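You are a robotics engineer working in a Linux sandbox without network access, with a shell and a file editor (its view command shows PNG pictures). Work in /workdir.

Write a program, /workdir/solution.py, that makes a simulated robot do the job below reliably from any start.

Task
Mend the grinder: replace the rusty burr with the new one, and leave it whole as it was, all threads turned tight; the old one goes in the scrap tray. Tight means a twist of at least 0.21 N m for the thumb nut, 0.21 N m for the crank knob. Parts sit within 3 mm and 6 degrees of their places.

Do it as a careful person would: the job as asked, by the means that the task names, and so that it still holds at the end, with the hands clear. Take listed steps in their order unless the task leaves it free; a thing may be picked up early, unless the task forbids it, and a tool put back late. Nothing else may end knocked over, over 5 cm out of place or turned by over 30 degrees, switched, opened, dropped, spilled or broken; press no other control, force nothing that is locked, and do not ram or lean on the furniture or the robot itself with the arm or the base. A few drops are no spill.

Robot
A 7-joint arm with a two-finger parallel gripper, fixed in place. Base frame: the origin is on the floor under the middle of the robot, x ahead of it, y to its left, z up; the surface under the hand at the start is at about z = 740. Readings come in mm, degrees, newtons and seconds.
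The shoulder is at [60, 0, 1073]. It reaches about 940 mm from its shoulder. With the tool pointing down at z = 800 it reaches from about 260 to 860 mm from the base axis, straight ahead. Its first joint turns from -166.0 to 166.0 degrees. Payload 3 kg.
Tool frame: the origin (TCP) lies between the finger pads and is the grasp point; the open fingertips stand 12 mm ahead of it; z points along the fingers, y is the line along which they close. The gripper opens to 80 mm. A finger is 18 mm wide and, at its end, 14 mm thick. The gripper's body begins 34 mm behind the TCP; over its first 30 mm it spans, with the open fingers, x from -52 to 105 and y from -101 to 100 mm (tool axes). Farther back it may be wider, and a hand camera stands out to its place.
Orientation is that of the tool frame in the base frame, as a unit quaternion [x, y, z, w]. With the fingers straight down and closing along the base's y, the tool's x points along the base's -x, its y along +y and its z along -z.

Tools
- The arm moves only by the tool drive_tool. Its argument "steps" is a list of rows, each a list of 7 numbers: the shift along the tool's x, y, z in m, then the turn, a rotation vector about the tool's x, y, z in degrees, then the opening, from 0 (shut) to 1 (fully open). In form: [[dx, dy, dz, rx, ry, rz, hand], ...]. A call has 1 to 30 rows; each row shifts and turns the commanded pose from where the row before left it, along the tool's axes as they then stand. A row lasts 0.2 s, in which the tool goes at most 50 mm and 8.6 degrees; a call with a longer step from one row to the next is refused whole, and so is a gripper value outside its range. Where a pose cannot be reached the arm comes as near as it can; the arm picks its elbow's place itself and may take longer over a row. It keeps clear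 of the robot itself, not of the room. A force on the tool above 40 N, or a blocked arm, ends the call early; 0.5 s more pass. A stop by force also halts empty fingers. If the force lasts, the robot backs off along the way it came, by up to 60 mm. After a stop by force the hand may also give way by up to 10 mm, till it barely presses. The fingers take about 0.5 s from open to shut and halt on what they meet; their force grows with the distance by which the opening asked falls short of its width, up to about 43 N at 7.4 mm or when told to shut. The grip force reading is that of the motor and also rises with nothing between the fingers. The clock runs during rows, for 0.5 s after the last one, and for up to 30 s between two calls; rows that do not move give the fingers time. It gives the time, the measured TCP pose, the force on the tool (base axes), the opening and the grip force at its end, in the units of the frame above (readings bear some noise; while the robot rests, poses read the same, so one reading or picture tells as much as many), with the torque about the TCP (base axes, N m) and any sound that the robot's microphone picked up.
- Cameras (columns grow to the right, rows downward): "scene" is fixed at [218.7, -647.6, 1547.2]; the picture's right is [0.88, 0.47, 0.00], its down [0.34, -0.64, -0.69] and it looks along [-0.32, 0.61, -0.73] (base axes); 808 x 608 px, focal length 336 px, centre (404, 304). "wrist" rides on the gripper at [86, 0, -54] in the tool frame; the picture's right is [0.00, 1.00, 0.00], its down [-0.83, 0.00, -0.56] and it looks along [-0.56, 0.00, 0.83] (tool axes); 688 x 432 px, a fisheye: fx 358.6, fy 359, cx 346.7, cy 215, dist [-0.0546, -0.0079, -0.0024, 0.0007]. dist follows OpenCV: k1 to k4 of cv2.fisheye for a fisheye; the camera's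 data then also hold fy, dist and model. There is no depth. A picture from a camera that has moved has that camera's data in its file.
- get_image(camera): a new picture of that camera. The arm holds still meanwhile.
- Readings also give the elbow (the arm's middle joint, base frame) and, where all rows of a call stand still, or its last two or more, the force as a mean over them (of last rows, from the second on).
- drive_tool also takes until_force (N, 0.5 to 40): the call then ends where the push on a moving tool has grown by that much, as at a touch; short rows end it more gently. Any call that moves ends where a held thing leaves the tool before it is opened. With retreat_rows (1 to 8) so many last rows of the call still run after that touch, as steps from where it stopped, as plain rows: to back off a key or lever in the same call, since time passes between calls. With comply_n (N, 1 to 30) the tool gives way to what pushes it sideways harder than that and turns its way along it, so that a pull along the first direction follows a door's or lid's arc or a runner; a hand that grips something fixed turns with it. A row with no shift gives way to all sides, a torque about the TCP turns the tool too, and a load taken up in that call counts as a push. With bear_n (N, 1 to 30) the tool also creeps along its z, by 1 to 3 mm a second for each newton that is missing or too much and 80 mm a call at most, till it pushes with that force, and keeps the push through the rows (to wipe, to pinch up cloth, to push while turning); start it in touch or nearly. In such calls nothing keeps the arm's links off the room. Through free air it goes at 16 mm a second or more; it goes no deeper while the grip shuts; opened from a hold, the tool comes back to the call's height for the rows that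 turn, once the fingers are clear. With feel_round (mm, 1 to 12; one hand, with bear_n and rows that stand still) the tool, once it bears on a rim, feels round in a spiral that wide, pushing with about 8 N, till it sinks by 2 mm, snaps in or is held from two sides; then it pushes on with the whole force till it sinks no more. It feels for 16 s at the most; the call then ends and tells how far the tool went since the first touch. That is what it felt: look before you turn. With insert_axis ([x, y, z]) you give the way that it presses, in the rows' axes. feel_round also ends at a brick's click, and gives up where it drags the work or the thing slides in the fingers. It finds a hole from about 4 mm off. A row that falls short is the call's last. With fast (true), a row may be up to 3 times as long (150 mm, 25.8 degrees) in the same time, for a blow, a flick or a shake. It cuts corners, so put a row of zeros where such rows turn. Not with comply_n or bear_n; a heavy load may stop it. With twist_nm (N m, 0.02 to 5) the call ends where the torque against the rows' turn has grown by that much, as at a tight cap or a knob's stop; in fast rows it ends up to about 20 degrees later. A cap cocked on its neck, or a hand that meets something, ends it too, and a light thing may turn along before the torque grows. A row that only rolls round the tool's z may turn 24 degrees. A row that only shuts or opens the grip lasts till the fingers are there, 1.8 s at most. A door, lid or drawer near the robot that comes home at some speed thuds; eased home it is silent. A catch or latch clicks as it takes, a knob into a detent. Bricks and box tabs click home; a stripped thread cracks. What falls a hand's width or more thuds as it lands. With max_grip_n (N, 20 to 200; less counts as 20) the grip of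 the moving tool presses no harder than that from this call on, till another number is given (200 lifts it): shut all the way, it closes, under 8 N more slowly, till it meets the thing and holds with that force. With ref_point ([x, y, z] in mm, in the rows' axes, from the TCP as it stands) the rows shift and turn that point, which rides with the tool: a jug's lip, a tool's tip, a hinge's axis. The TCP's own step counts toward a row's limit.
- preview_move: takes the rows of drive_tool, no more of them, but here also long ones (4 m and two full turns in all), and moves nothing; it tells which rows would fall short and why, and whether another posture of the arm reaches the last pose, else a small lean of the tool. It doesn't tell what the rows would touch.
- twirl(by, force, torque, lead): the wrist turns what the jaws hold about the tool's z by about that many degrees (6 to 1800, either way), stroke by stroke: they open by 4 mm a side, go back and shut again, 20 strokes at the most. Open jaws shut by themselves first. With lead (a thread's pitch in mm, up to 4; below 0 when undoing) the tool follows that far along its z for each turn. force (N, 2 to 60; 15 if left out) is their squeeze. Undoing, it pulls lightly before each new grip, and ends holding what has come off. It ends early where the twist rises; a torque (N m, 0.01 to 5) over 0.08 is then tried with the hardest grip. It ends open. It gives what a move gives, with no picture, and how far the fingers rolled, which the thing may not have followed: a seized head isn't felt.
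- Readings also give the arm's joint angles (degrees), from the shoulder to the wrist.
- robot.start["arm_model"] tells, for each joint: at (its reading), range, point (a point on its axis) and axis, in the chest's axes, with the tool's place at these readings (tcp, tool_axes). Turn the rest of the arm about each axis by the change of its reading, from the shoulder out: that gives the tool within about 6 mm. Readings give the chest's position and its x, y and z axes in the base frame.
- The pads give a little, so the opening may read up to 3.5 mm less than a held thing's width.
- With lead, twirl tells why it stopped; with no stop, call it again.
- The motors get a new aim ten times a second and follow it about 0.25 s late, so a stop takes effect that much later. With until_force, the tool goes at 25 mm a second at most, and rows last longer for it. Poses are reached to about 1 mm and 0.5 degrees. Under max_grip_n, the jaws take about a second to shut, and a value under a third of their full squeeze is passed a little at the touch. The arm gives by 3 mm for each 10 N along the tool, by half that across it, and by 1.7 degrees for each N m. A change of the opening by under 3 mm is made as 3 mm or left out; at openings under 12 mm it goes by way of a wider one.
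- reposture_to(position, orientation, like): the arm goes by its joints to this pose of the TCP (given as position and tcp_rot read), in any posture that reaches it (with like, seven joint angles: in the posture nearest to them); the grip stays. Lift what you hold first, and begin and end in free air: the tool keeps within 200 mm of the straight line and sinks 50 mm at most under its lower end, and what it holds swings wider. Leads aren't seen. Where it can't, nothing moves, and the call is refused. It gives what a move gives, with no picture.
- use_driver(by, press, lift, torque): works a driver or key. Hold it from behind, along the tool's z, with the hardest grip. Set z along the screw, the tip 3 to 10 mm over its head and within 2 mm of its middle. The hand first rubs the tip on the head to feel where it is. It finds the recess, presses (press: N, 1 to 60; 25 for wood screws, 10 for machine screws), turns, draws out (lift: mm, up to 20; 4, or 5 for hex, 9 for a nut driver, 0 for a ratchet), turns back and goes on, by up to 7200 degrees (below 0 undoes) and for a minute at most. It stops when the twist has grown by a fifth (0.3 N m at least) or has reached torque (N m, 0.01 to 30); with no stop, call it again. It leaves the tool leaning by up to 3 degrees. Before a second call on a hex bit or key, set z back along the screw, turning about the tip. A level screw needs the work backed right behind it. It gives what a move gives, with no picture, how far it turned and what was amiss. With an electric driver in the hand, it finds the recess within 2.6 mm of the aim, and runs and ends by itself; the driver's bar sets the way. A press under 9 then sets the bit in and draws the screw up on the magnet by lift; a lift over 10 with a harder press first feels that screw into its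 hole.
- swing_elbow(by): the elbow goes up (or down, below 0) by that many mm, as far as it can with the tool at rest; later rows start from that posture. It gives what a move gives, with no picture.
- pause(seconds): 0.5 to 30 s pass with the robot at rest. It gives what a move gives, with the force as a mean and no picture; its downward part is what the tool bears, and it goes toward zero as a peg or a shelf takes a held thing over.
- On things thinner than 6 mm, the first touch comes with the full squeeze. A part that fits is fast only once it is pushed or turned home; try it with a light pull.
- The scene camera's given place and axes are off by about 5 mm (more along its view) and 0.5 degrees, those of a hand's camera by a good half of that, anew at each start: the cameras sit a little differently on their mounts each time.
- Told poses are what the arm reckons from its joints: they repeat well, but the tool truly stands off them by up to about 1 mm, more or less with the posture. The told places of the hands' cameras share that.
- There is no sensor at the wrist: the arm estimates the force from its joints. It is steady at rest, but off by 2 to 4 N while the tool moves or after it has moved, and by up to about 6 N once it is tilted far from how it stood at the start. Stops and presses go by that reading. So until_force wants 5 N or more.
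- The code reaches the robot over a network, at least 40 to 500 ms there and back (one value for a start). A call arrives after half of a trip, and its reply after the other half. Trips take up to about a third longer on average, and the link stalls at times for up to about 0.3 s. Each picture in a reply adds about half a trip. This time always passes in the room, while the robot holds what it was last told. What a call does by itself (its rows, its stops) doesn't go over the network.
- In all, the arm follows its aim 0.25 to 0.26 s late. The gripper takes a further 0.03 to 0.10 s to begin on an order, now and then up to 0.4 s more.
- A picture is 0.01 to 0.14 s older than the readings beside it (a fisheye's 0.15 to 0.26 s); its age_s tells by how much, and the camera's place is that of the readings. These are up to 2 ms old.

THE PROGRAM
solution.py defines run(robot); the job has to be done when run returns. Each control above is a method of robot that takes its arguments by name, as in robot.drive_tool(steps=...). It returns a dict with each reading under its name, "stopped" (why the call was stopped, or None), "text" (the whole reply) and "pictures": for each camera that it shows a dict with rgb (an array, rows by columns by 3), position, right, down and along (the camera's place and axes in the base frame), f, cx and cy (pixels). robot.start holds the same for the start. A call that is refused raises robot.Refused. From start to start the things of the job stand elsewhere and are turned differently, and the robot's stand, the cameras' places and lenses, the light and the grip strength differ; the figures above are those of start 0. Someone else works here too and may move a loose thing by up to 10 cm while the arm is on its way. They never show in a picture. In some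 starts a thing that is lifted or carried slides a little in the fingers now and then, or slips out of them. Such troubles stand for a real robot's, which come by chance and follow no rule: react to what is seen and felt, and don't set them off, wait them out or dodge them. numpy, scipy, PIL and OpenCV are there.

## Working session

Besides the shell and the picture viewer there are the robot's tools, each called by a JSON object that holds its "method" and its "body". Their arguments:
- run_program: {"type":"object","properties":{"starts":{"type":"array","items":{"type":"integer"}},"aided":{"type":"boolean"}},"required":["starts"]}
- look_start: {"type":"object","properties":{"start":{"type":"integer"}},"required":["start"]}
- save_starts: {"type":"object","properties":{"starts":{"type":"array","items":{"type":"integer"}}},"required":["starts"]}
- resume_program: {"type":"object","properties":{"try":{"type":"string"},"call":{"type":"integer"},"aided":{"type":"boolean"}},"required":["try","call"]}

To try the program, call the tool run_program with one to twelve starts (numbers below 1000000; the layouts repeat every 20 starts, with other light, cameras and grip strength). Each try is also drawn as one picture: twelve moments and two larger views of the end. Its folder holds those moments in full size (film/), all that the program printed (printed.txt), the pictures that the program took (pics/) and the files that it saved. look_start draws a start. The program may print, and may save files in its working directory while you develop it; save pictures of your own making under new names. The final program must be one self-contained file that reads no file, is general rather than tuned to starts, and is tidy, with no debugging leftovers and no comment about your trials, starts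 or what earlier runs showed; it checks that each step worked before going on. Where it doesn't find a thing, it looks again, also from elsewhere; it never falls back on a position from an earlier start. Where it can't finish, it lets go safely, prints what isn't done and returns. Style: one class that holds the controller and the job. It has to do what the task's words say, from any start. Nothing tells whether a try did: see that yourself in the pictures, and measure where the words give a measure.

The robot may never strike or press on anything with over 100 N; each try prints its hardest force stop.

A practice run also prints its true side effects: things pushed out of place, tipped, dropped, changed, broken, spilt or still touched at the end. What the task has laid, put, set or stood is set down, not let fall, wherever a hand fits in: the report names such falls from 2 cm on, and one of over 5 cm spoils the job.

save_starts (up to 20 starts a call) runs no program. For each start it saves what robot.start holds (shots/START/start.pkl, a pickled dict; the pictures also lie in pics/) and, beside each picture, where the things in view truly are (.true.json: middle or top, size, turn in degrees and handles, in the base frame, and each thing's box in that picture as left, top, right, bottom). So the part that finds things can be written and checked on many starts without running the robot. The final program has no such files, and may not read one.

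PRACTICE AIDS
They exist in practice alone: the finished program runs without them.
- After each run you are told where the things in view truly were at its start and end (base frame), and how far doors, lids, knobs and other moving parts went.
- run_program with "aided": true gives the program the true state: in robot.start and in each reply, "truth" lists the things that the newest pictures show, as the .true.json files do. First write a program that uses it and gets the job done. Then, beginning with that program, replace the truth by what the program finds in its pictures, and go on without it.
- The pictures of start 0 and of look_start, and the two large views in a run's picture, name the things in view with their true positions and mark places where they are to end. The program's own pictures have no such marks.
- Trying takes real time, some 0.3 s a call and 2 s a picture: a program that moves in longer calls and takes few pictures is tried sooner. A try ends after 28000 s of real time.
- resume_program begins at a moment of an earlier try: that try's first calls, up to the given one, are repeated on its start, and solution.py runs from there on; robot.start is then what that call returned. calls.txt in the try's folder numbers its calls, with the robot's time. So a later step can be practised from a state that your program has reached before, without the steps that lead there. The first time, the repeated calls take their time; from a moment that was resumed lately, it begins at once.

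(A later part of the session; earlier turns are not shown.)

```bash
cd /workdir; cat src/a_*.py src/b_*.py src/c_*.py
```

```text
"""Mend the cocoa grinder: strip it, swap the cone burr, and build it up again.

Every part is a small solid model whose edges are fitted to pictures of the hand
camera: on the grinder, on the bench and between the fingers.  The knob, crank,
bridge and nuts are gripped from above.  The shaft is longer than the fingers, so
the hopper and the burrs are gripped with the hand leaning far over.

Lengths are in mm and angles in degrees.  Poses are 4 x 4 matrices in the base
frame.  A part's origin is the middle of its foot.  The grinder's frame has its
origin on the bench under the shaft, x through the thumb nuts, y along the crank.
"""
from collections import namedtuple
from itertools import product

import cv2
import numpy as np
from scipy import ndimage
from scipy.optimize import least_squares
from scipy.spatial.transform import Rotation


# ---------------------------------------------------------------- poses

def pose(x=0.0, y=0.0, z=0.0, rx=0.0, ry=0.0, rz=0.0):
    """The pose with this shift and this rotation vector."""
    out = np.eye(4)
    out[:3, :3] = Rotation.from_rotvec([rx, ry, rz], degrees=True).as_matrix()
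    out[:3, 3] = x, y, z
    return out


def between(a, b):
    """The shift and rotation vector that lead from pose a to pose b, in a's axes."""
    step = np.linalg.inv(a) @ b
    return np.r_[step[:3, 3], Rotation.from_matrix(step[:3, :3]).as_rotvec(degrees=True)]


def blend(a, b, share):
    """The pose that lies this share of the straight way from a to b."""
    return a @ pose(*share * between(a, b))


def apply(frame, points):
    return np.asarray(points, float) @ frame[:3, :3].T + frame[:3, 3]


def raised(frame, dz):
    return pose(z=dz) @ frame


def at_height(frame, z):
    return raised(frame, z - frame[2, 3])


def yaw_of(frame):
    return np.degrees(np.arctan2(frame[1, 0], frame[0, 0]))


def tilt_of(frame):
    return np.degrees(np.arccos(np.clip(frame[2, 2], -1, 1)))


def upright(frame):
    return pose(*frame[:3, 3], rz=yaw_of(frame))


def wrap(angle, period=360.0):
    return (angle + period / 2) % period - period / 2


def hand_pose(x, y, z, heading, lean=0.0):
    """Fingers down, the camera's side toward heading, fingertips leaning that way too."""
    return pose(x, y, z, rz=heading) @ pose(rx=180) @ pose(ry=lean)


def grid(*axes):
    return np.stack(np.meshgrid(*axes, indexing="ij"), -1).reshape(-1, len(axes)).astype(float)


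def span(reach, step):
    """Evenly spaced values from -reach to reach, with zero among them."""
    count = int(reach // step)
    return np.arange(-count, count + 1) * float(step)


# ---------------------------------------------------------------- solid models

Solid = namedtuple("Solid", "is_round x y a b z0 z1")
Shape = namedtuple("Shape", "solids bores edges")


def rod(radius, z0, z1, x=0.0, y=0.0, top=None):
    """An upright cylinder, or a cone that ends in the radius top."""
    return Solid(True, x, y, radius, radius if top is None else top, z0, z1)


def slab(half_x, half_y, z0, z1, x=0.0, y=0.0):
    return Solid(False, x, y, half_x, half_y, z0, z1)


def in_solids(solids, points, grow=0.0):
    hit = np.zeros(points.shape[:-1], bool)
    for s in solids:
        x, y, z = points[..., 0] - s.x, points[..., 1] - s.y, points[..., 2]
        if s.is_round:
            within = x * x + y * y < (s.a + (s.b - s.a) * (z - s.z0) / (s.z1 - s.z0) + grow) ** 2
        else:
            within = (abs(x) < s.a + grow) & (abs(y) < s.b + grow)
        hit |= within & (z >= s.z0 - grow) & (z <= s.z1 + grow)
    return hit


def in_shape(shape, points, grow=0.0):
    return in_solids(shape.solids, points, grow) & ~in_solids(shape.bores, points, -grow)


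def outline(s, z, step):
    """Points round a solid at the height z, and their outward normals."""
    if s.is_round:
        radius = s.a + (s.b - s.a) * (z - s.z0) / (s.z1 - s.z0)
        angles = np.linspace(0, 2 * np.pi, max(16, int(2 * np.pi * radius / step)), endpoint=False)
        normals = np.c_[np.cos(angles), np.sin(angles), 0 * angles]
        return radius * normals + [s.x, s.y, z], normals
    sides = grid([-s.a, s.a], span(s.b - 0.9, min(step, s.b / 3)), [0])
    ends = grid(span(s.a - 0.9, min(step, s.a / 3)), [-s.b, s.b], [0])
    normals = np.vstack([np.sign(sides) * [1, 0, 0], np.sign(ends) * [0, 1, 0]])
    return np.vstack([sides, ends]) + [s.x, s.y, z], normals


def corners(solids, step):
    """Points round the feet and tops of these solids."""
    return np.vstack([outline(s, z, step)[0] for s in solids for z in (s.z0, s.z1)])


def model(solids, bores=(), step=1.5, plain=()):
    """A shape with its edges, as rows of point, tangent and surface normal.

    Creases have a zero normal.  The other rows lie on round walls and show only
    where a wall turns away from the camera.  Plain solids get no edges.
    """
    body = Shape([*solids, *plain], bores, None)
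    up = np.array([0.0, 0.0, 1.0])
    around = np.radians(np.arange(7.5, 360, 15))[:, None, None]
    rows = []
    for s in [*solids, *bores]:
        for z in (s.z0, s.z1):
            points, normals = outline(s, z, step)
            filled = in_shape(body, points + 0.3 * (np.cos(around) * normals + np.sin(around) * up)).mean(0)
            crease = (abs(filled - 0.5) > 0.05) & (abs(filled - 0.5) < 0.45)
            rows.append(np.c_[points, np.cross(up, normals), 0 * normals][crease])
    for s in (s for s in solids if s.is_round):
        slope = (s.b - s.a) / (s.z1 - s.z0)
        for z in np.arange(s.z0 + step / 2, s.z1, step):
            points, normals = outline(s, z, (s.a + slope * (z - s.z0)) / 8)
            bare = ~in_shape(body, points + 0.3 * normals)
            rows.append(np.c_[points, np.c_[up + slope * normals, normals - slope * up] / np.hypot(1, slope)][bare])
    return body._replace(edges=np.vstack(rows))


def joined(items):
    """One shape made of several, each shifted by its x and z."""
    def moved(field):
        return [s._replace(x=s.x + x, z0=s.z0 + z, z1=s.z1 + z) for shape, x, z in items for s in shape[field]]
    return Shape(moved(0), moved(1), np.vstack([shape.edges + [x, 0, z, *[0] * 6] for shape, x, z in items]))


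def skin(solids, step):
    """Points all over these solids, about step apart."""
    clouds = []
    for s in solids:
        limits = ((s.x - s.a, s.x + s.a), (s.y - s.b, s.y + s.b), (s.z0, s.z1))
        points = grid(*(np.linspace(low, high, 2 + int((high - low) / step)) for low, high in limits))
        clouds.append(points[in_solids([s], points, 3) & ~in_solids([s], points, -step / 2)])
    return np.vstack(clouds)


# ---------------------------------------------------------------- the things of the job

POSTS = (66, -66)
BASE = model([slab(88.3, 54.2, -1, 10), rod(40, 10, 44), rod(6, 68, 122.5), rod(3, 134.5, 148)]
             + [rod(6, 10, 14.4, x, y) for x in (-76, 76) for y in (-42, 42)]
             + [rod(r, z0, z1, x) for x in POSTS for r, z0, z1 in ((10, 10, 60), (3, 60, 78))],
             [rod(30.5, 34, 44.01)], step=2.5,
             plain=[slab(89, 55, -3, 0), slab(16, 14, 10, 24, y=-52), rod(9, 14, 32, 37, -37),
                    slab(6, 6, 34, 68), slab(4.2, 4.2, 122.5, 134.5)])
KNOB = model([rod(15.5, 5.3, 17.1, top=15), rod(7.8, 0, 5.3)], [rod(3.3, 0, 14)], plain=[rod(14.9, 17.1, 19.5, top=5)])
CRANK = model([slab(11.2, 11.2, 0, 12), slab(7.5, 44, 0.8, 6.5, y=44), rod(9, 6.5, 31, y=79, top=11.5),
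               rod(11.5, 31, 52, y=79, top=10)], [slab(4.7, 4.7, 0, 12)], plain=[rod(10, 52, 56, y=79, top=7.5)])
BRIDGE = model([rod(12, 0, 17.5), slab(29, 5.9, 0, 5)], [rod(6.8, 0, 17.5)])
NUT = model([rod(13.65, 4.5, 14.9, top=13.8), rod(6.6, 0, 4.5)], [rod(3.4, 0, 14.9)])
HOPPER = model([rod(29, 5, 45), rod(31, 0, 5), slab(66, 10.6, 0, 5)] + [rod(13, 0, 5, x) for x in POSTS],
               [rod(21.7, 5, 45, top=25.1), rod(20, 0, 5)] + [rod(4, 0, 5, x) for x in POSTS])
RING = model([rod(29, 0, 26)], [rod(17, 20, 26, top=21.6), rod(23, 0, 20, top=17)])
NEW_CONE, OLD_CONE = (model([rod(foot, 0, 8), rod(foot, 8, 18, top=12), rod(12, 18, 29.8)], [slab(6.7, 6.7, 0, 29.8)])
                      for foot in (20.4, 20.85))
TRAY = model([slab(68.5, 53.5, 1, 23.5)], [slab(65, 50, 5, 23.5)], step=4)

# Colours are ranges of log(red / green) and log(green / blue), less those of the bench.
USUAL_BENCH_HUE = (0.2, 0.4)
WOOD, RED, GREEN = (-0.09, 0.09, -0.15, 0.15), (0.4, 2, -0.7, 0.1), (-2, -0.35, -0.5, 0.5)
BRASS, STEEL, RUST = (-0.15, 0.35, 0.16, 2), (-0.4, -0.08, -0.8, -0.2), (0.08, 0.5, -0.45, -0.02)

# seat: x and z on the grinder.  period: the turn after which it looks the same (0 if round).
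# width, opening: of the jaws.  heights: of the grip over its foot, upright and leaning.
# turns: headings of the hand, from the part's x, with which it fits at the grinder.
# rims: heights on the grinder where it may catch on its way down.  thread: its turns (of 1 mm).
Part = namedtuple("Part", "shape colour period seat width opening heights turns rims thread", defaults=[0] * 7)
ANY_TURN = tuple(range(0, 360, 15))
PARTS = {
    "knob": Part(KNOB, RED, 0, (0, 134.5), 31, 44, (14,), ANY_TURN, (148,), 6.5),
    "crank": Part(CRANK, STEEL, 360, (0, 122.5), 22.5, 38, (14,), (-90,), (134.5,)),
    "bridge": Part(BRIDGE, BRASS, 180, (0, 105), 23.3, 38, (16,), (0, 180), (134.5, 122.5)),
    "right nut": Part(NUT, BRASS, 0, (66, 66), 26.3, 38, (16.5,), ANY_TURN, (78,), 6),
    "left nut": Part(NUT, BRASS, 0, (-66, 66), 26.3, 38, (16.5,), ANY_TURN, (78,), 6),
    "hopper": Part(HOPPER, GREEN, 180, (0, 60), 57, 78, (38, 42), (90,), (78,)),
    "ring": Part(RING, STEEL, 0, (0, 34), 57, 72, (18, 29), (90,), (44,)),
    "rusty burr": Part(OLD_CONE, RUST, 90, (0, 38), 23.1, 44, (31, 34), (0, 90, 180, 270), ()),
    "new burr": Part(NEW_CONE, STEEL, 90, (0, 38), 23.1, 44, (31, 34), (0, 90, 180, 270), (122.5, 102, 68, 47.5)),
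    "tray": Part(TRAY, RED, 180),
}
# For a part that has fallen over: where to grip it, its tilt on its side, and its turns about its own axis then.
Fall = namedtuple("Fall", "waist tilt spins")
FALLS = {
    "knob": Fall((0, 0, 14), 90, (0,)),
    "crank": Fall((0, 79, 34), 90, (-90, 90)),
    "bridge": Fall((0, 0, 7), 90, (-11, 0, 11)),
    "right nut": Fall((0, 0, 13), 90, (0,)),
    "left nut": Fall((0, 0, 13), 90, (0,)),
    "hopper": Fall((0, 0, 36), 93, (-13, 0, 13)),
    "ring": Fall((0, 0, 20), 90, (0,)),
    "rusty burr": Fall((0, 0, 29), 112, (0, 30, 60)),
    "new burr": Fall((0, 0, 29), 112, (0, 30, 60)),
}
STRIP = ("knob", "crank", "bridge", "right nut", "left nut", "hopper", "ring", "rusty burr")
BUILD = ("new burr", "ring", "hopper", "left nut", "right nut", "bridge", "crank", "knob")
# The nuts are tightened by turns once both are down; one nut tightened alone would cock the hopper.
TIGHTEN_AFTER = {"right nut": ("right nut", "left nut", "right nut"), "knob": ("knob",)}
WHOLE = joined([(BASE, 0, 0)] + [(PARTS[name].shape, *PARTS[name].seat) for name in STRIP[:-1]])

LEAN = 55.0
GRIP = 40.0
TIGHT = 0.35
FREE_TURNS = 5.9
EDGE_FAINT, EDGE_CLEAR = 0.02, 0.06
```

```bash
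cd /workdir; cat src/d_*.py src/e_*.py
```

```text
# ---------------------------------------------------------------- pictures

Shot = namedtuple("Shot", "rgb tone camera lens tool room")


def develop(picture, mount, tool, width):
    """A shot: the picture, a copy that brings out dark edges and those of colour, and its poses."""
    camera = np.eye(4)
    camera[:3] = np.column_stack([picture[key] for key in ("right", "down", "along", "position")])
    rgb = cv2.GaussianBlur(np.asarray(picture["rgb"], np.float32), (0, 0), 0.8)
    tone = np.sqrt((rgb + 12) / (np.median(rgb[:300, 150:-150]) + 12)).astype(np.float32)
    grey = tone.mean(2, keepdims=True)
    tone = grey + 3 * cv2.GaussianBlur(tone - grey, (0, 0), 0.8)
    lens = (picture["f"], picture["fy"], picture["cx"], picture["cy"], np.asarray(picture["dist"], float))
    shot = Shot(rgb, tone, camera @ mount, lens, tool, None)
    return shot._replace(room=open_view(shot, width))


def project(shot, points):
    """Pixels (column, row) of points in the fisheye picture."""
    fx, fy, cx, cy, k = shot.lens
    local = (points - shot.camera[:3, 3]) @ shot.camera[:3, :3]
    off_axis = np.hypot(local[..., 0], local[..., 1]) + 1e-9
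    angle = np.arctan2(off_axis, local[..., 2])
    sq = np.minimum(angle, 1.5) ** 2
    scale = angle * (1 + sq * (k[0] + sq * (k[1] + sq * (k[2] + sq * k[3])))) / off_axis
    return np.stack([cx + fx * scale * local[..., 0], cy + fy * scale * local[..., 1]], -1)


def in_frame(shot, pixels, margin=5):
    rows, columns = shot.rgb.shape[:2]
    u, v = pixels[..., 0], pixels[..., 1]
    lit = np.hypot(u - shot.lens[2], v - shot.lens[3]) < 0.95 * shot.lens[0]
    return lit & (u > margin) & (u < columns - margin) & (v > margin) & (v < rows - margin)


def pick_pixels(image, pixels, *channel):
    u = np.clip(np.rint(pixels[..., 0]).astype(int), 0, image.shape[1] - 1)
    v = np.clip(np.rint(pixels[..., 1]).astype(int), 0, image.shape[0] - 1)
    return image[(v, u, *channel)]


def fingers(width):
    """The two fingers in the tool's frame."""
    pieces = ((10.5, -1, 15.5, -8, 12.5), (12, 6, 27, -24, -8), (12, 14, 27, -36, -24))
    return [slab(half, (outer - inner) / 2, z0, z1, y=side * (width + inner + outer) / 2)
            for side in (-1, 1) for half, inner, outer, z0, z1 in pieces]


def covered(shot, solids, frame):
    """Mask of the pixels that these solids cover."""
    mask = np.zeros(shot.rgb.shape[:2], np.uint8)
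    for s in solids:
        points = apply(frame, corners([s], 6))
        if ((points - shot.camera[:3, 3]) @ shot.camera[:3, 2]).min() > 0:
            cv2.fillConvexPoly(mask, cv2.convexHull(project(shot, points).astype(np.int32)), 1)
    return mask > 0


def open_view(shot, width):
    """Mask of the pixels that show the room and not the hand."""
    rows, columns = shot.rgb.shape[:2]
    lit = in_frame(shot, grid(range(rows), range(columns))[:, ::-1]).reshape(rows, columns)
    palm = [slab(21, 17, -60, -34, y=y) for y in range(-85, 86, 34)]
    return lit & ~covered(shot, fingers(width) + palm, shot.tool)


def hidden(shot, points, shape, frame, grow=0.0):
    """Which points lie behind this shape, as the camera sees them."""
    into = np.linalg.inv(frame)
    start = apply(into, points)
    rays = apply(into, shot.camera[:3, 3]) - start
    behind = np.zeros(len(points), bool)
    for s in shape.solids:
        half_x, half_y = (max(s.a, s.b),) * 2 if s.is_round else (s.a, s.b)
        box = np.array([[[s.x - half_x, s.y - half_y, s.z0]], [[s.x + half_x, s.y + half_y, s.z1]]])
        walls = (box + [[[-grow]], [[grow]]] - start) / (rays + 1e-9)
        enter, leave = np.maximum(walls.min(0).max(1), 0.012), np.minimum(walls.max(0).min(1), 1)
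        cross = np.flatnonzero((enter < leave) & ~behind)
        if len(cross):
            inside = start[cross] + np.linspace(enter[cross] + 1e-4, leave[cross] - 1e-4, 16)[..., None] * rays[cross]
            behind[cross] = in_shape(shape._replace(solids=[s]), inside, grow).any(0)
    return behind


def seen_edges(shot, shape, frame, others=()):
    """The shape's edges that show at this pose: rows of point and tangent in its own frame."""
    edges = shape.edges
    rays = apply(np.linalg.inv(frame), shot.camera[:3, 3]) - edges[:, :3]
    rays /= np.linalg.norm(rays, axis=1, keepdims=True)
    edges = edges[(abs((rays * edges[:, 6:]).sum(1)) < 0.063) & (abs((rays * edges[:, 3:6]).sum(1)) < 0.9)]
    edges = edges[pick_pixels(shot.room, project(shot, apply(frame, edges[:, :3])))]
    edges = edges[~hidden(shot, apply(frame, edges[:, :3] + 0.2 * edges[:, 6:]), shape, frame)]
    for other, place in others:
        edges = edges[~hidden(shot, apply(frame, edges[:, :3]), other, place, 0.6)]
    return edges[:, :6]


def edge_pixels(shot, edges, frame):
    """Where edges fall in the picture, and the unit normals across them."""
    pixels = project(shot, apply(frame, edges[:, :3]))
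    along = project(shot, apply(frame, edges[:, :3] + 0.1 * edges[:, 3:])) - pixels
    along /= np.linalg.norm(along, axis=1, keepdims=True) + 1e-12
    return pixels, along[:, ::-1] * [1, -1]


def snap_to_edges(shot, pixels, normals, reach):
    """How far along each normal the picture's edge lies, and how sure it is (0 to 1)."""
    steps = span(reach + 1.5, 0.5)
    lines = pixels[:, None] + steps[:, None] * normals[:, None]
    beside = (normals[:, ::-1] * [1, -1])[:, None]
    profile = sum(cv2.remap(shot.tone, (lines + shift * beside).astype(np.float32), None, cv2.INTER_CUBIC,
                            borderMode=cv2.BORDER_REPLICATE) for shift in (-1.2, 0, 1.2)) / 3
    slope = np.linalg.norm(profile[:, 2:] - profile[:, :-2], axis=2)
    before, here, after, steps = slope[:, :-2], slope[:, 1:-1], slope[:, 2:], steps[2:-2]
    sure = np.clip((here - EDGE_FAINT) / (EDGE_CLEAR - EDGE_FAINT), 0, 1) * (here >= before) * (here >= after)
    best = np.arange(len(pixels)), (sure * here ** 0.3 * np.exp(-(steps / reach) ** 2)).argmax(1)
    bend = np.minimum(before[best] - 2 * here[best] + after[best], -1e-9)
    return steps[best[1]] + np.clip(0.25 * (before[best] - after[best]) / bend, -0.25, 0.25), sure[best]


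def match_edges(shot, edges, frame, reach):
    """Pairs model edges with the picture's: points, their pixels, normals and weights."""
    pixels, normals = edge_pixels(shot, edges, frame)
    offset, sure = snap_to_edges(shot, pixels, normals, reach)
    return edges[:, :3], pixels + offset[:, None] * normals, normals, sure


def misfit(shot, match, frame, reach):
    """Distances across the matched edges, weighted, with strays counting for little."""
    points, pixels, normals, sure = match
    error = ((project(shot, apply(frame, points)) - pixels) * normals).sum(1)
    soft = reach / 3
    return np.sign(error) * soft * np.sqrt(sure * np.log1p((error / soft) ** 2))


def agreement(shots, shape, frame, others=()):
    """The share of the shape's edges that the shots show at this pose; a mere glimpse counts for less."""
    views = [(shot, seen_edges(shot, shape, frame, others)) for shot in shots]
    found = [snap_to_edges(shot, *edge_pixels(shot, edges, frame), 3) for shot, edges in views if len(edges) > 20]
    offset, sure = np.hstack(found + [np.zeros((2, 15))])
    return float(np.mean(sure * np.exp(-(offset / 1.5) ** 4)))


def refine(shots, shape, frame, slack, others=(), axes=None, reaches=(6, 4, 2.5, 2)):
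    """The pose near frame that fits the shots best.

    Slack tells how free it is along and about the given axes, or else its own.
    """
    axes = frame if axes is None else axes
    within = np.linalg.inv(axes) @ frame
    change = np.zeros(6)
    for reach in reaches:
        now = axes @ pose(*change) @ within
        views = [(shot, seen_edges(shot, shape, now, others)) for shot in shots]
        matches = [(shot, match_edges(shot, edges, now, reach)) for shot, edges in views if len(edges)]

        def residuals(values):
            moved = axes @ pose(*values) @ within
            return np.concatenate([values / slack] + [misfit(s, m, moved, reach) for s, m in matches])

        change = least_squares(residuals, change, method="lm", max_nfev=100).x
    return axes @ pose(*change) @ within


def calibrate(shots, shape, frame):
    """The camera's error on its mount, and the pose of an upright shape, from views all round."""
    def remounted(values):
        return [shot._replace(camera=shot.camera @ pose(*values[:6])) for shot in shots]

    def placed(values):
        return frame @ pose(*values[6:9], rz=values[9])

    views = [seen_edges(shot, shape, frame) for shot in shots]
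    fit = np.zeros(10)
    for reach in (12, 8, 6, 4, 2.5, 2):
        matches = [match_edges(shot, edges, placed(fit), reach) for shot, edges in zip(remounted(fit), views)]

        def residuals(values):
            errors = [misfit(s, m, placed(values), reach) for s, m in zip(remounted(values), matches)]
            return np.concatenate([values / [3, 3, 4, 0.4, 0.4, 0.4, 9, 9, 9, 5], *errors])

        fit = least_squares(residuals, fit, method="lm", max_nfev=200).x
    return pose(*fit[:6]), placed(fit), remounted(fit)


def edge_maps(shot):
    """For eight directions, how clearly an edge runs across each pixel or near it."""
    dx, dy = (cv2.Sobel(shot.tone, cv2.CV_32F, *order) / 8 for order in ((1, 0), (0, 1)))
    xx, xy, yy = (dx * dx).sum(2), (dx * dy).sum(2), (dy * dy).sum(2)
    strength, direction = np.sqrt(xx + yy), np.arctan2(2 * xy, xx - yy)
    ridge = (strength / (cv2.dilate(strength, np.ones((3, 3))) + 1e-9)) ** 4
    clear = np.clip((strength - EDGE_FAINT) / (1.5 * EDGE_CLEAR), 0, 1) * ridge * shot.room
    maps = [clear * np.maximum(np.cos(direction - k * np.pi / 4), 0) ** 2 for k in range(8)]
    kernel = cv2.getStructuringElement(cv2.MORPH_ELLIPSE, (5, 5))
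    return np.dstack([cv2.GaussianBlur(cv2.dilate(m.astype(np.float32), kernel), (0, 0), 1) for m in maps])


def search(shots, shape, frames, shifts, others=(), keep=3):
    """The best few distinct poses among all frames, each moved by all shifts (base axes)."""
    maps = [edge_maps(shot) for shot in shots]
    found = []
    for frame in frames:
        hits = [np.zeros((len(shifts), 0))]
        for shot, clear in zip(shots, maps):
            edges = seen_edges(shot, shape, frame, others)
            edges = edges[::1 + len(shots) * len(edges) // 200]
            normals = edge_pixels(shot, edges, frame)[1]
            sector = np.rint(np.arctan2(normals[:, 1], normals[:, 0]) * 8 / np.pi).astype(int) % 8
            hits.append(pick_pixels(clear, project(shot, apply(frame, edges[:, :3]) + shifts[:, None]), sector))
        hits = np.hstack(hits)
        if hits.shape[1] >= 20:
            found.append((hits.mean(1).max(), pose(*shifts[hits.mean(1).argmax()]) @ frame))
    return [frame for _, frame in sorted(found, key=lambda item: -item[0])[:keep]]


def best_fit(shots, shape, starts, slack, others=(), axes=None):
    """Refines each starting pose; gives the best agreement and its pose."""
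    fits = [refine(shots, shape, start, slack, others, axes) for start in starts]
    return max(((agreement(shots, shape, fit, others), fit) for fit in fits),
               key=lambda item: item[0], default=(0.0, None))


def hue(rgb):
    logs = np.log(rgb + 8)
    return logs[..., :2] - logs[..., 1:]


def coloured(shot, colour, bench_hue):
    """Mask of the room's pixels that have this colour."""
    offset = hue(shot.rgb) - bench_hue
    return ((offset > colour[::2]) & (offset < colour[1::2])).all(-1) & shot.room


def peaks(score, least, apart, count):
    """Indices of the highest few local maxima of a map."""
    score, found = score.copy(), []
    while len(found) < count and score.max() > least:
        i, j = np.unravel_index(score.argmax(), score.shape)
        score[max(i - apart, 0):i + apart + 1, max(j - apart, 0):j + apart + 1] = 0
        found.append((i, j))
    return found


def spot_grinder(shot, level):
    """The likeliest pose of the whole grinder, a green column under a red knob, and its agreement."""
    steps = span(700, 8)
    feet = grid(steps + shot.camera[0, 3], steps + shot.camera[1, 3], [level]).reshape(len(steps), -1, 3)
    green, red = (coloured(shot, colour, USUAL_BENCH_HUE) for colour in (GREEN, RED))

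    def share(mask, offsets):
        return np.mean([pick_pixels(mask, project(shot, feet + offset)) for offset in offsets], 0)

    score = (share(green, grid([-25, 0, 25], [-25, 0, 25], [15, 45])) * share(red, grid([-7, 7], [-7, 7], [147]))
             * (1 - share(green | red, outline(rod(130, 0, 1), 0, 50)[0])))
    starts = []
    for cell in peaks(ndimage.gaussian_filter(score, 0.8), 0.1, 8, 3):
        frames = [pose(*feet[cell], rz=yaw) for yaw in range(0, 360, 8)]
        starts += search([shot], WHOLE, frames, grid(span(21, 3), span(21, 3), [0]))
    return best_fit([shot], WHOLE, starts, [9, 9, 3, 0.01, 0.01, 5])


# ---------------------------------------------------------------- the arm's ways

HAND = skin([slab(26, 101, -100, -34), slab(13, 21, -80, -42, x=-39), slab(22, 15, -92, -47, x=89),
             slab(25, 10, -105, -70, x=45), rod(46, -260, -105)], 12)
WRIST = skin([rod(55, -46, 125)], 18)
LEANING_BEARING = 100.0


def course_of(hand, shoulder):
    """A hand's pose as range, azimuth, height, bearing (heading less azimuth) and lean.

    The bearing is unwrapped within what the last joint allows.
    """
    x, y = hand[:2, 3] - shoulder[:2]
    azimuth, heading = np.degrees([np.arctan2(y, x), np.arctan2(hand[0, 1], -hand[1, 1])])
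    lean = np.degrees(np.arctan2(hand[2, 0], -hand[2, 2]))
    least = -30 if lean > 40 else 40
    return np.array([np.hypot(x, y), azimuth, hand[2, 3], (heading - azimuth - least) % 360 + least, lean])


def hand_at(course, shoulder):
    reach, azimuth, z, bearing, lean = course
    x, y = shoulder[:2] + reach * np.array([np.cos(np.radians(azimuth)), np.sin(np.radians(azimuth))])
    return hand_pose(x, y, z, azimuth + bearing, lean)


def wrist_of(hand, shoulder):
    """About where the wrist joint is when the elbow stands high, with z along its axis."""
    root, along = apply(hand, [0, 0, -207]), hand[:3, 2]
    outward = (root - shoulder) * [1, 1, 0]
    axis = np.cross(along, shoulder + 200 * outward / np.linalg.norm(outward) + [0, 0, 250] - root)
    axis /= np.linalg.norm(axis)
    across = np.cross(axis, along)
    return np.vstack([np.column_stack([along, across, axis, root + 88 * across]), [0, 0, 0, 1]])


def spare_reach(hand, shoulder):
    """By how much a pose lies within the arm's reach; below zero if a joint's range forbids it."""
    reach, _, _, bearing, lean = course_of(hand, shoulder)
    outward = lean * np.cos(np.radians(bearing))
    allowed = 8 < bearing < 140 if lean > 40 else 68 < bearing < 378 and outward < reach / 14 - 6
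    stretch = np.linalg.norm(wrist_of(hand, shoulder)[:3, 3] - shoulder)
    return min(stretch - 300, 714 - stretch) if allowed else -1.0


def eased(count):
    """Shares of a way for about count even steps, starting and ending gently."""
    steps = np.r_[0.4, np.ones(int(np.ceil(count))), 0.4] if count > 2 else np.ones(int(np.ceil(count)))
    return np.cumsum(steps) / steps.sum()


def line(start, goal, pace=30.0):
    step = between(start, goal)
    count = max(np.linalg.norm(step[:3]) / pace, np.linalg.norm(step[3:]) / 8, 0.1)
    return [blend(start, goal, share) for share in eased(count)]


def sweep(start, goal, shoulder):
    """Poses round the shoulder from start to goal.

    The hand turns far only while it is plumb, and leans far over or rights itself only while it points
    sideways.  That keeps the wrist high and off its limits.
    """
    first, last = course_of(start, shoulder), course_of(goal, shoulder)
    stops = [first, last]
    if (first[4] > 40) != (last[4] > 40):
        reach, azimuth, z = (first[:3] + last[:3]) / 2
        stops[1:1] = [np.array([np.clip(reach, 480, 620), azimuth, z, LEANING_BEARING, end[4] * (end[4] > 40)])
                      for end in stops]
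    for end, neighbour, index in ((last, stops[-2], -1), (first, stops[1], 1)):
        if 5 < abs(end[4]) <= 40 and abs(end[3] - neighbour[3]) > 45:
            stops.insert(index, np.array([min(end[0], 720), *end[1:4], 0]))
    way = [hand_at(first, shoulder)]
    for a, b in zip(stops, stops[1:]):
        reach, azimuth, _, bearing, lean = b - a
        count = max(np.hypot(reach, max(a[0], b[0]) * np.radians(azimuth)) / 36, np.hypot(azimuth + bearing, lean) / 8)
        way += [hand_at(a + share * (b - a), shoulder) for share in eased(count + 0.01)]
    return way


def roll(hand, angle):
    """Poses that turn the hand about its own axis, clockwise from above."""
    count = int(np.ceil(abs(angle) / 23.5))
    return [hand @ pose(rz=angle * (k + 1) / count) for k in range(count)]


def grip_on(part, frame, heading, lean):
    """The hand's pose for gripping an upright part."""
    leaning = lean > 40
    x, y, z = frame[:3, 3] + [0, 0, part.heights[int(leaning)]]
    return hand_pose(x, y, z, heading) @ pose(x=-4 * leaning, ry=lean)


def pad_axes(hand):
    """Level axes at the grasp point, with y along the line on which the fingers close."""
    return hand @ pose(ry=-np.degrees(np.arctan2(hand[2, 0], -hand[2, 2])))


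def rests(name):
    """The ways in which a thing may lie on a level top, its middle over the origin; upright comes first."""
    shape, turns = PARTS[name].shape, [pose()]
    if name in FALLS:
        turns += [pose(rx=180)] + [pose(rx=FALLS[name].tilt) @ pose(rz=spin) for spin in FALLS[name].spins]
    turns = [turn @ pose(z=-np.median(shape.edges[:, 2])) for turn in turns]
    return [raised(turn, -apply(turn, corners(shape.solids, 2))[:, 2].min()) for turn in turns]


def rescue_grips(name, frame):
    """Grips on a part that lies anyhow, best first: the hand's pose, its opening, and the lean that rights it most."""
    shape, lying = PARTS[name].shape, 20 < tilt_of(frame) < 160
    points = apply(frame, np.vstack([shape.edges[:, :3], corners(shape.solids, 2)]))
    x, y, z = np.maximum(apply(frame, FALLS[name].waist), [-np.inf, -np.inf, points[:, 2].min() + 17])
    heading = np.degrees(np.arctan2(*frame[1::-1, 2 if lying else 1]))
    grips = []
    for lift, turn, lean in product((0, 3, 6), range(0, 360, 30), (0, 12, -12, 25, -25, 38)):
        hand = hand_pose(x, y, z + lift, heading + turn, lean)
        local = apply(np.linalg.inv(hand), points)
        across = local[(abs(local[:, 0]) < 10) & (local[:, 2] < 13), 1]
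        if len(across) and 12 < np.ptp(across) < 68 and local[:, 2].min() > -33:
            tilt, final = min((tilt_of(hand @ pose(ry=final - lean) @ np.linalg.inv(hand) @ frame), final)
                              for final in (-25, -12, 0, 12, 25, 38, 52))
            askew = turn % 180 != 0 and (lying or PARTS[name].period == 180)
            cost = tilt + 4 * lift + abs(lean) / 10 + askew * (60 + abs(wrap(turn, 90)))
            grips.append((cost, hand @ pose(y=across.min() + np.ptp(across) / 2), np.ptp(across) + 12, final))
    return [grip[1:] for grip in sorted(grips, key=lambda grip: grip[0])]
```

```bash
cd /workdir; sed -n 1,360p src/f_job.py
```

```text
# ---------------------------------------------------------------- controller and job

ALOFT = 1090.0
CELL = 5
MAP_STEPS = span(700, CELL)
ON_BENCH, ON_GRINDER, ANYHOW = (4, 4, 0.1, 1e-3, 1e-3, 8), (2, 2, 2, 1, 1, 5), (3, 3, 3, 6, 6, 6)


class Mender:
    """Drives the arm, keeps track of where things are, and does the job.

    A step that goes wrong raises RuntimeError; it is then tried afresh from what the camera shows.
    """

    def __init__(self, robot):
        self.robot = robot
        self.shoulder = np.add(robot.start["chest position"], robot.start["arm_model"]["point"][0])
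        self.note(robot.start)
        self.aim, self.opening = self.tool, 80.0
        self.mount = np.eye(4)
        self.grinder = self.bench_hue = self.bare = self.backdrop = None
        self.at, self.mounted = {}, set(STRIP)
        self.holding = self.held = None

    # ------------------------------------------------------------ moving

    def note(self, reading):
        self.reading = reading
        self.tool = pose(*reading["position"], *Rotation.from_quat(reading["tcp_rot"]).as_rotvec(degrees=True))

    def drive(self, way, **options):
        """Goes through pairs of pose and opening; tells whether it got to the end."""
        for first in range(0, len(way), 30):
            rows = []
            for goal, opening in way[first:first + 30]:
                step = between(self.aim, goal)
                rows.append(np.round([*step[:3] / 1000, *step[3:], opening / 80], 7).tolist())
                self.aim, self.opening = goal, opening
            self.note(self.robot.drive_tool(steps=rows, **options))
            if self.reading["stopped"]:
                self.aim = self.tool
            if self.holding and self.reading["width"] < 0.6 * PARTS[self.holding].width:
                name, self.holding = self.holding, None
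                self.at[name] = self.tool @ self.held
                raise RuntimeError(f"the {name} slipped out of the fingers")
            if self.reading["stopped"]:
                return False
        return True

    def move(self, poses, **options):
        """Goes through free air and comes to rest.  The aim follows what is read, so errors don't add up."""
        if not self.drive([(goal, self.opening) for goal in poses + poses[-1:] * 2], **options):
            raise RuntimeError("the hand was stopped on its way")
        if np.linalg.norm(between(self.aim, self.tool)) > 4:
            self.aim = self.tool
            raise RuntimeError("the hand fell short of its goal")
        self.aim = blend(self.aim, self.tool, 0.3)

    def press(self, goal, pace=5.0, **options):
        """Goes toward a pose that may lie in touch; gives by how much the hand stays above it."""
        self.drive([(step, self.opening) for step in line(self.aim, goal, pace) + [goal]], **options)
        return self.tool[2, 3] - goal[2, 3]

    def jaws(self, opening, **options):
        self.drive([(self.aim, opening)] * 2, **options)

    def straighten(self):
        """Where the upper arm or forearm has crept round, lifts the hand high and takes an easy posture."""
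        _, azimuth, _, bearing, lean = course_of(self.aim, self.shoulder)
        limits = (100, 161) if lean > 40 or self.holding else (55, 120)
        if (np.abs(self.reading["joint angles"])[[2, 4]] < limits).all():
            return
        self.drive([(step, self.opening) for step in line(self.aim, at_height(self.aim, ALOFT))])
        bearing = np.clip(bearing, 130, 280)
        goal = hand_at([560, azimuth, ALOFT, bearing, 0], self.shoulder)
        self.note(self.robot.reposture_to(position=goal[:3, 3].tolist(),
                                          orientation=Rotation.from_matrix(goal[:3, :3]).as_quat().tolist(),
                                          like=[float(azimuth), 5, 0, 115, 0, 60, float(180 - bearing)]))
        self.aim = self.tool

    def travel(self, goal):
        """Goes straight up, across over everything that is known, and straight down."""
        self.straighten()
        way = sweep(self.aim, goal, self.shoulder)
        height = max(self.aim[2, 3], goal[2, 3])
        if self.backdrop is not None:
            tops = np.maximum(self.tops(), self.grinder[2, 3])
            height = max(height, *(step[2, 3] + 14 - self.headroom(step, tops) for step in way))
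        way = [at_height(step, height) for step in way]
        self.move(line(self.aim, way[0]) + way + way[-1:] + line(way[-1], goal))

    # ------------------------------------------------------------ what is where

    def seat(self, name):
        x, z = PARTS[name].seat
        return self.grinder @ pose(x, 0, z)

    def things(self, *but):
        """Shapes and poses of all that stands about, but for the named parts and the held one."""
        loose = [(PARTS[name].shape, frame) for name, frame in self.at.items() if name not in (*but, self.holding)]
        return [(BASE, self.grinder)] + loose

    def cells(self, points):
        steps = (apply(np.linalg.inv(self.grinder), points)[..., :2] - MAP_STEPS[0]) / CELL
        return tuple(np.clip(np.rint(steps).astype(int), 0, len(MAP_STEPS) - 1).T)

    def map_points(self, height=0.0):
        return apply(self.grinder, grid(MAP_STEPS, MAP_STEPS, [height])).reshape(len(MAP_STEPS), -1, 3)

    def tops(self, *but, margin=2):
        """Map of the heights of things, widened by some cells; zero over bare bench."""
        tops = self.backdrop.copy()
        for shape, frame in self.things(*but):
            points = apply(frame, shape.edges[:, :3])
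            np.maximum.at(tops, self.cells(points), points[:, 2])
        return ndimage.maximum_filter(tops, 2 * margin + 1)

    def bulk(self, opening=None):
        """Points all over the hand and its load, in the tool's frame."""
        jaws = corners(fingers(self.reading["width"] if opening is None else opening), 4)
        load = [apply(self.held, PARTS[self.holding].shape.edges[::3, :3])] if self.holding else []
        return np.vstack([HAND, jaws, *load])

    def headroom(self, hand, tops, opening=None):
        """How far the hand, the wrist and the load stay above the map's things."""
        points = np.vstack([apply(hand, self.bulk(opening)), apply(wrist_of(hand, self.shoulder), WRIST)])
        return (points[:, 2] - tops[self.cells(points)]).min()

    def over_grinder(self, x, y, z, turn, lean=0.0):
        return self.grinder @ hand_pose(x, y, z, turn, lean)

    def within_reach(self, hand):
        course = course_of(hand, self.shoulder)
        return hand_at([np.clip(course[0], 380, 720), *course[1:]], self.shoulder)

    def with_headroom(self, hand):
        return raised(hand, max(0, 14 - self.headroom(hand, self.tops(), self.opening)))

    # ------------------------------------------------------------ looking

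    def shoot(self):
        picture = self.robot.get_image(camera="wrist")["pictures"]["wrist"]
        return develop(picture, self.mount, self.tool, self.reading["width"])

    def look_from(self, hand):
        self.travel(hand)
        return self.shoot()

    def find_grinder(self):
        azimuth = course_of(self.tool, self.shoulder)[1]
        for swing in (0, -35, 35, -70, 70, -105, 105):
            view = hand_at([450, np.clip(azimuth + swing, -120, 120), 1120, 180, 0], self.shoulder)
            sure, self.grinder = spot_grinder(self.look_from(view), 740)
            if sure > 0.55:
                return
        raise RuntimeError("the grinder is not to be seen")

    def survey(self):
        """Measures the grinder and the camera's mount, maps the bench, and finds the loose things."""
        self.find_grinder()
        high = [self.within_reach(self.over_grinder(0, y, 340, turn)) for y, turn in ((-200, -90), (-70, 0), (-70, 180))]
        near = [self.over_grinder(*view) for view in ((0, -10, 250, 75), (40, 0, 215, 0), (0, 0, 225, 0, 35),
                                                      (0, -40, 215, -90), (-40, 0, 215, 180), (0, 0, 225, 180, 35))]
        shots = [self.look_from(view) for view in high[:2] + near + high[2:]]
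        rough = refine(shots, WHOLE, self.grinder, [9, 9, 9, 0.01, 0.01, 5], reaches=(20, 12))
        self.mount, self.grinder, shots = calibrate(shots, WHOLE, upright(rough))
        if agreement(shots, WHOLE, self.grinder) < 0.5:
            raise RuntimeError("the pictures of the grinder don't agree")
        self.at = {name: self.seat(name) for name in STRIP}
        self.map_bench(shots)
        wide = shots[:2] + shots[-1:]
        for name in ("tray", "new burr"):
            places = [place for shot in wide for place in self.blots(name, shot)]
            if not (self.spot(name, wide, places, rests(name)[:1]) or self.hunt(name)):
                raise RuntimeError(f"the {name} is not to be seen")

    def map_bench(self, shots):
        """Notes where bare wood is.  What stands behind the grinder counts as a tall board leaning back."""
        nearby = apply(self.grinder, outline(rod(140, 0, 1), 0, 5)[0])
        self.bench_hue = np.median([hue(pick_pixels(shot.rgb, project(shot, nearby))) for shot in shots[:2]], (0, 1))
        points = self.map_points()
        wood, red = ([pick_pixels(coloured(shot, colour, self.bench_hue), project(shot, points)) for shot in shots]
                     for colour in (WOOD, RED))
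        plate = in_solids([slab(95, 70, -1, 1)], apply(np.linalg.inv(self.grinder), points))
        self.bare = ~ndimage.binary_opening(~np.any(wood + [np.sum(red, 0) > 2, plate], 0), np.ones((9, 9)))
        depth = CELL * np.cumsum(~self.bare & (MAP_STEPS > 0), axis=1)
        self.bare &= depth == 0
        self.backdrop = np.where(depth > 0, self.grinder[2, 3] + np.minimum(15 + 2.2 * depth, 270), 0)

    def blots(self, name, shot):
        """Places on the bench where the shot shows a thing's colour, or something that is neither wood nor known."""
        part, points = PARTS[name], self.map_points()
        known = [ndimage.binary_dilation(covered(shot, shape.solids, frame), iterations=3)
                 for shape, frame in self.things(name)]
        light = shot.rgb[..., 1]
        contrast = abs(np.log((light + 8) / (cv2.medianBlur(light.astype(np.uint8), 101) + 8.0)))
        odd = (~coloured(shot, WOOD, self.bench_hue) | (contrast > 0.45)) & ~np.any(known, 0)
        own = (coloured(shot, part.colour, self.bench_hue) | (light > 240)) & ~np.any(known[1:], 0)
        size, height = part.shape.solids[0].a / CELL, np.median(part.shape.edges[:, 2])
        marks = pick_pixels((0.5 * odd + 0.5 * own) * shot.room, project(shot, points + [0, 0, height]))
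        score = ndimage.gaussian_filter(marks, 0.6 * size) - 1.3 * ndimage.gaussian_filter(marks, 2 * size)
        near = self.bare & (np.linalg.norm(points - shot.camera[:3, 3], axis=2) < 680)
        return [points[cell] for cell in peaks(score * near, 0.12, 8, 3)]

    def spot(self, name, shots, places, ways):
        """Looks for a loose thing about these places, lying in one of these ways; tells whether it is there."""
        part, others, level = PARTS[name], self.things(name), self.grinder[2, 3]
        best, found = 0.55, None
        for place, way in product(places, ways):
            period = 360 if 45 < tilt_of(way) < 135 else part.period
            frames = [pose(*place, rz=yaw) @ way for yaw in range(0, period or 1, 10)]
            by_plate = in_solids([slab(120, 85, -1, 1)], apply(np.linalg.inv(self.grinder), place))
            shifts = grid(span(30, 2), span(30, 2), (0, 5, 10) if by_plate else (0,))
            starts = search(shots, part.shape, frames, shifts, others, keep=2)
            sure, frame = best_fit(shots, part.shape, starts, ANYHOW if len(ways) > 1 else ON_BENCH, others)
            if sure > best and apply(frame, corners(part.shape.solids, 2))[:, 2].min() > level - 2.5:
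                best, found = sure, frame
        if found is None:
            return False
        standing = tilt_of(found) < 5 and found[2, 3] < level + 2.5
        self.at[name] = at_height(upright(found), level) if standing else found
        self.mounted.discard(name)
        return True

    def examine(self, name, place):
        """Looks for a thing at one place, from close by and from three sides."""
        reach, azimuth, z = course_of(pose(*place), self.shoulder)[:3]
        views = [hand_at([reach, azimuth, z + 100, bearing, 0], self.shoulder) for bearing in (320, 200, 80)]
        shots = [self.look_from(self.with_headroom(self.within_reach(view))) for view in views]
        return self.spot(name, shots, [place], rests(name))

    def hunt(self, name):
        """Looks for a thing on the bench: about where it was, then from one high place after another."""
        places = [(0, -200, -90), (0, -50, 180), (0, -50, 0), (-300, -150, -90), (300, -150, -90), (0, -50, 75)]
        views = [self.over_grinder(x, y, 300, turn) for x, y, turn in places]
        if name in self.at:
            x, y, _ = apply(np.linalg.inv(self.grinder), self.at[name][:3, 3])
            views.insert(0, self.over_grinder(x, y - 50, 210, -90))
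        shots = (self.look_from(self.with_headroom(self.within_reach(view))) for view in views)
        return any(self.examine(name, place) for shot in shots for place in self.blots(name, shot)[:2])

    def spot_on_grinder(self, name):
        """Looks for a part in its seat or caught anywhere above it."""
        part, seat, others = PARTS[name], self.seat(name), self.things(name)
        shots = [self.look_from(self.over_grinder(*view)) for view in ((0, -10, 225, -90, 15), (0, 0, 225, 180, 35))]
        frames = [seat @ pose(rz=yaw) for yaw in span(part.period / 2, 6)]
        rises = grid([0], [0], np.arange(0, self.clear_height(name) - seat[2, 3] - 12, 1.5))
        starts = [seat] + search(shots, part.shape, frames, rises, others)
        sure, frame = best_fit(shots, part.shape, starts, [*ON_GRINDER[:5], 5 if part.period else 1e-3], others)
        if sure > 0.55:
            self.at[name] = frame
            self.mounted.add(name)
        return sure > 0.55

    def confirm(self, name, shots, slack=ON_BENCH):
        """Measures a part about where it is thought to be; tells whether it is there."""
        part, others = PARTS[name], self.things(name)
        starts = [self.at[name] @ pose(rz=turn) for turn in span(20 * (part.period == 90), 10)]
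        frame = best_fit(shots, part.shape, starts, [*slack[:5], slack[5] if part.period else 1e-3], others)[1]
        there = agreement(shots[-1:], part.shape, frame, others) > 0.42
        if there:
            self.at[name] = frame
        return there

    def seen_seat(self, name, shot):
        """A part's seat as this shot shows the grinder, which takes out the arm's error in this posture."""
        others = self.things()[1:] + ([(PARTS[name].shape, self.tool @ self.held)] if self.holding else [])
        grinder = refine([shot], BASE, self.grinder, [1, 1, 0.02, 1e-3, 1e-3, 0.2], others, reaches=(4, 2.5, 2))
        return grinder @ np.linalg.inv(self.grinder) @ self.seat(name)

    def check_hold(self, shot):
        """Measures the held part between the fingers; gives how far it has tipped.

        It counts as having slid far, or as having tipped too, only where that fits clearly better.
        """
        shape, others, axes = PARTS[self.holding].shape, self.things(), pad_axes(self.tool)
        before = self.tool @ self.held
        spin = 5 if PARTS[self.holding].period else 1e-3
        sag = 1.0 if tilt_of(self.tool) > 140 else 0.05
        sure, frame = best_fit([shot], shape, [before], [0.1, 0.3, sag, 0.02, 0.02, spin], others, axes)
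        for aside, tip, gain in ((0, 0, 0.12), (10, 20, 0.22)):
            tipped = [axes @ pose(ry=angle) @ np.linalg.inv(axes) @ before for angle in span(tip, 4)]
            starts = search([shot], shape, tipped, grid(span(aside, 0.7), [0], span(12, 0.5)) @ axes[:3, :3].T, others)
            fit = best_fit([shot], shape, starts, [0.1 + aside / 5, 0.3, 2, 0.02, 0.02 + tip / 5, spin], others, axes)
            if fit[0] > sure + gain:
                sure, frame = fit
        self.held = np.linalg.inv(self.tool) @ frame
        return np.linalg.norm(between(before, frame)[3:5])

    # ------------------------------------------------------------ gripping

    def seat_grips(self, name):
        """The hand's poses for a part in its seat, best first."""
        part, seat = PARTS[name], self.seat(name)
        yaw = yaw_of(seat)
        if part.thread:
            return [grip_on(part, seat, yaw + (0 if part.seat[0] > 0 else 180), 0)]
        if len(part.heights) == 1:
            return [grip_on(part, seat, yaw + turn, 0) for turn in part.turns]
        azimuth = course_of(seat, self.shoulder)[1]
        return [grip_on(part, seat, yaw + 90 + np.clip(wrap(azimuth + 20 - yaw - 90), -20, 22), LEAN)]

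    def free_grip(self, name, choices, least):
        """Of pairs of heading and lean for gripping a loose part, the first with ample room, or else the roomiest."""
        tops = self.tops(name)
        hands = [grip_on(PARTS[name], self.at[name], *choice) for choice in choices]
        rooms = [min(spare_reach(hand, self.shoulder), self.headroom(hand, tops, PARTS[name].opening), 15)
                 for hand in hands]
        return hands[np.argmax(rooms)] if max(rooms) > least else None

    def look_before(self, name, hand):
        """Opens the fingers for a part and looks down at it from over the hand's pose for gripping it."""
        self.opening = PARTS[name].opening
        view = raised(hand, 55)
        if tilt_of(hand) > 175 and spare_reach(view @ pose(x=-45), self.shoulder) > 15:
            view = view @ pose(x=-45)
        return self.look_from(self.with_headroom(view))

    def lower_to(self, hand):
        above, near = at_height(hand, self.aim[2, 3]), raised(hand, 28)
        self.move(line(self.aim, above) + [above] + line(above, near))
        self.move(line(self.aim, hand), until_force=12)

    def close_on(self, name):
        self.jaws(0, max_grip_n=GRIP)
        if abs(self.reading["width"] - PARTS[name].width) > 2.5:
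            raise RuntimeError(f"the fingers missed the {name}")
        self.holding, self.held = name, np.linalg.inv(self.tool) @ self.at[name]

    def let_go(self):
        name, self.holding = self.holding, None
        self.at[name] = self.tool @ self.held
        self.jaws(np.clip(self.reading["width"] + 10, PARTS[name].opening, 80))

    def pick(self, name, choices, least):
        """Takes a loose part with one of the grips, if any leaves the least room asked.

        The part is measured from above, and again when it stands between the fingers.
        """
        hand = self.free_grip(name, choices, least)
        if hand is None:
            return False
        onto = np.linalg.inv(self.at[name]) @ hand
        shots = [self.look_before(name, hand)]
        if self.confirm(name, shots):
            self.lower_to(self.at[name] @ onto)
            if self.confirm(name, shots + [self.shoot()]):
                self.move([self.at[name] @ onto])
                self.close_on(name)
                return True
        raise RuntimeError(f"the {name} is not where it was")

    def choices_from_above(self, name):
        part, heading = PARTS[name], yaw_of(pad_axes(self.aim))
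        turns = part.turns if len(part.heights) == 1 else ANY_TURN
        headings = sorted((yaw_of(self.at[name]) + turn for turn in turns), key=lambda h: abs(wrap(h - heading)))
        return [(h, lean) for lean in (0, 10, 15, 20, -15, -20, 27, -27, 35) for h in headings]
```

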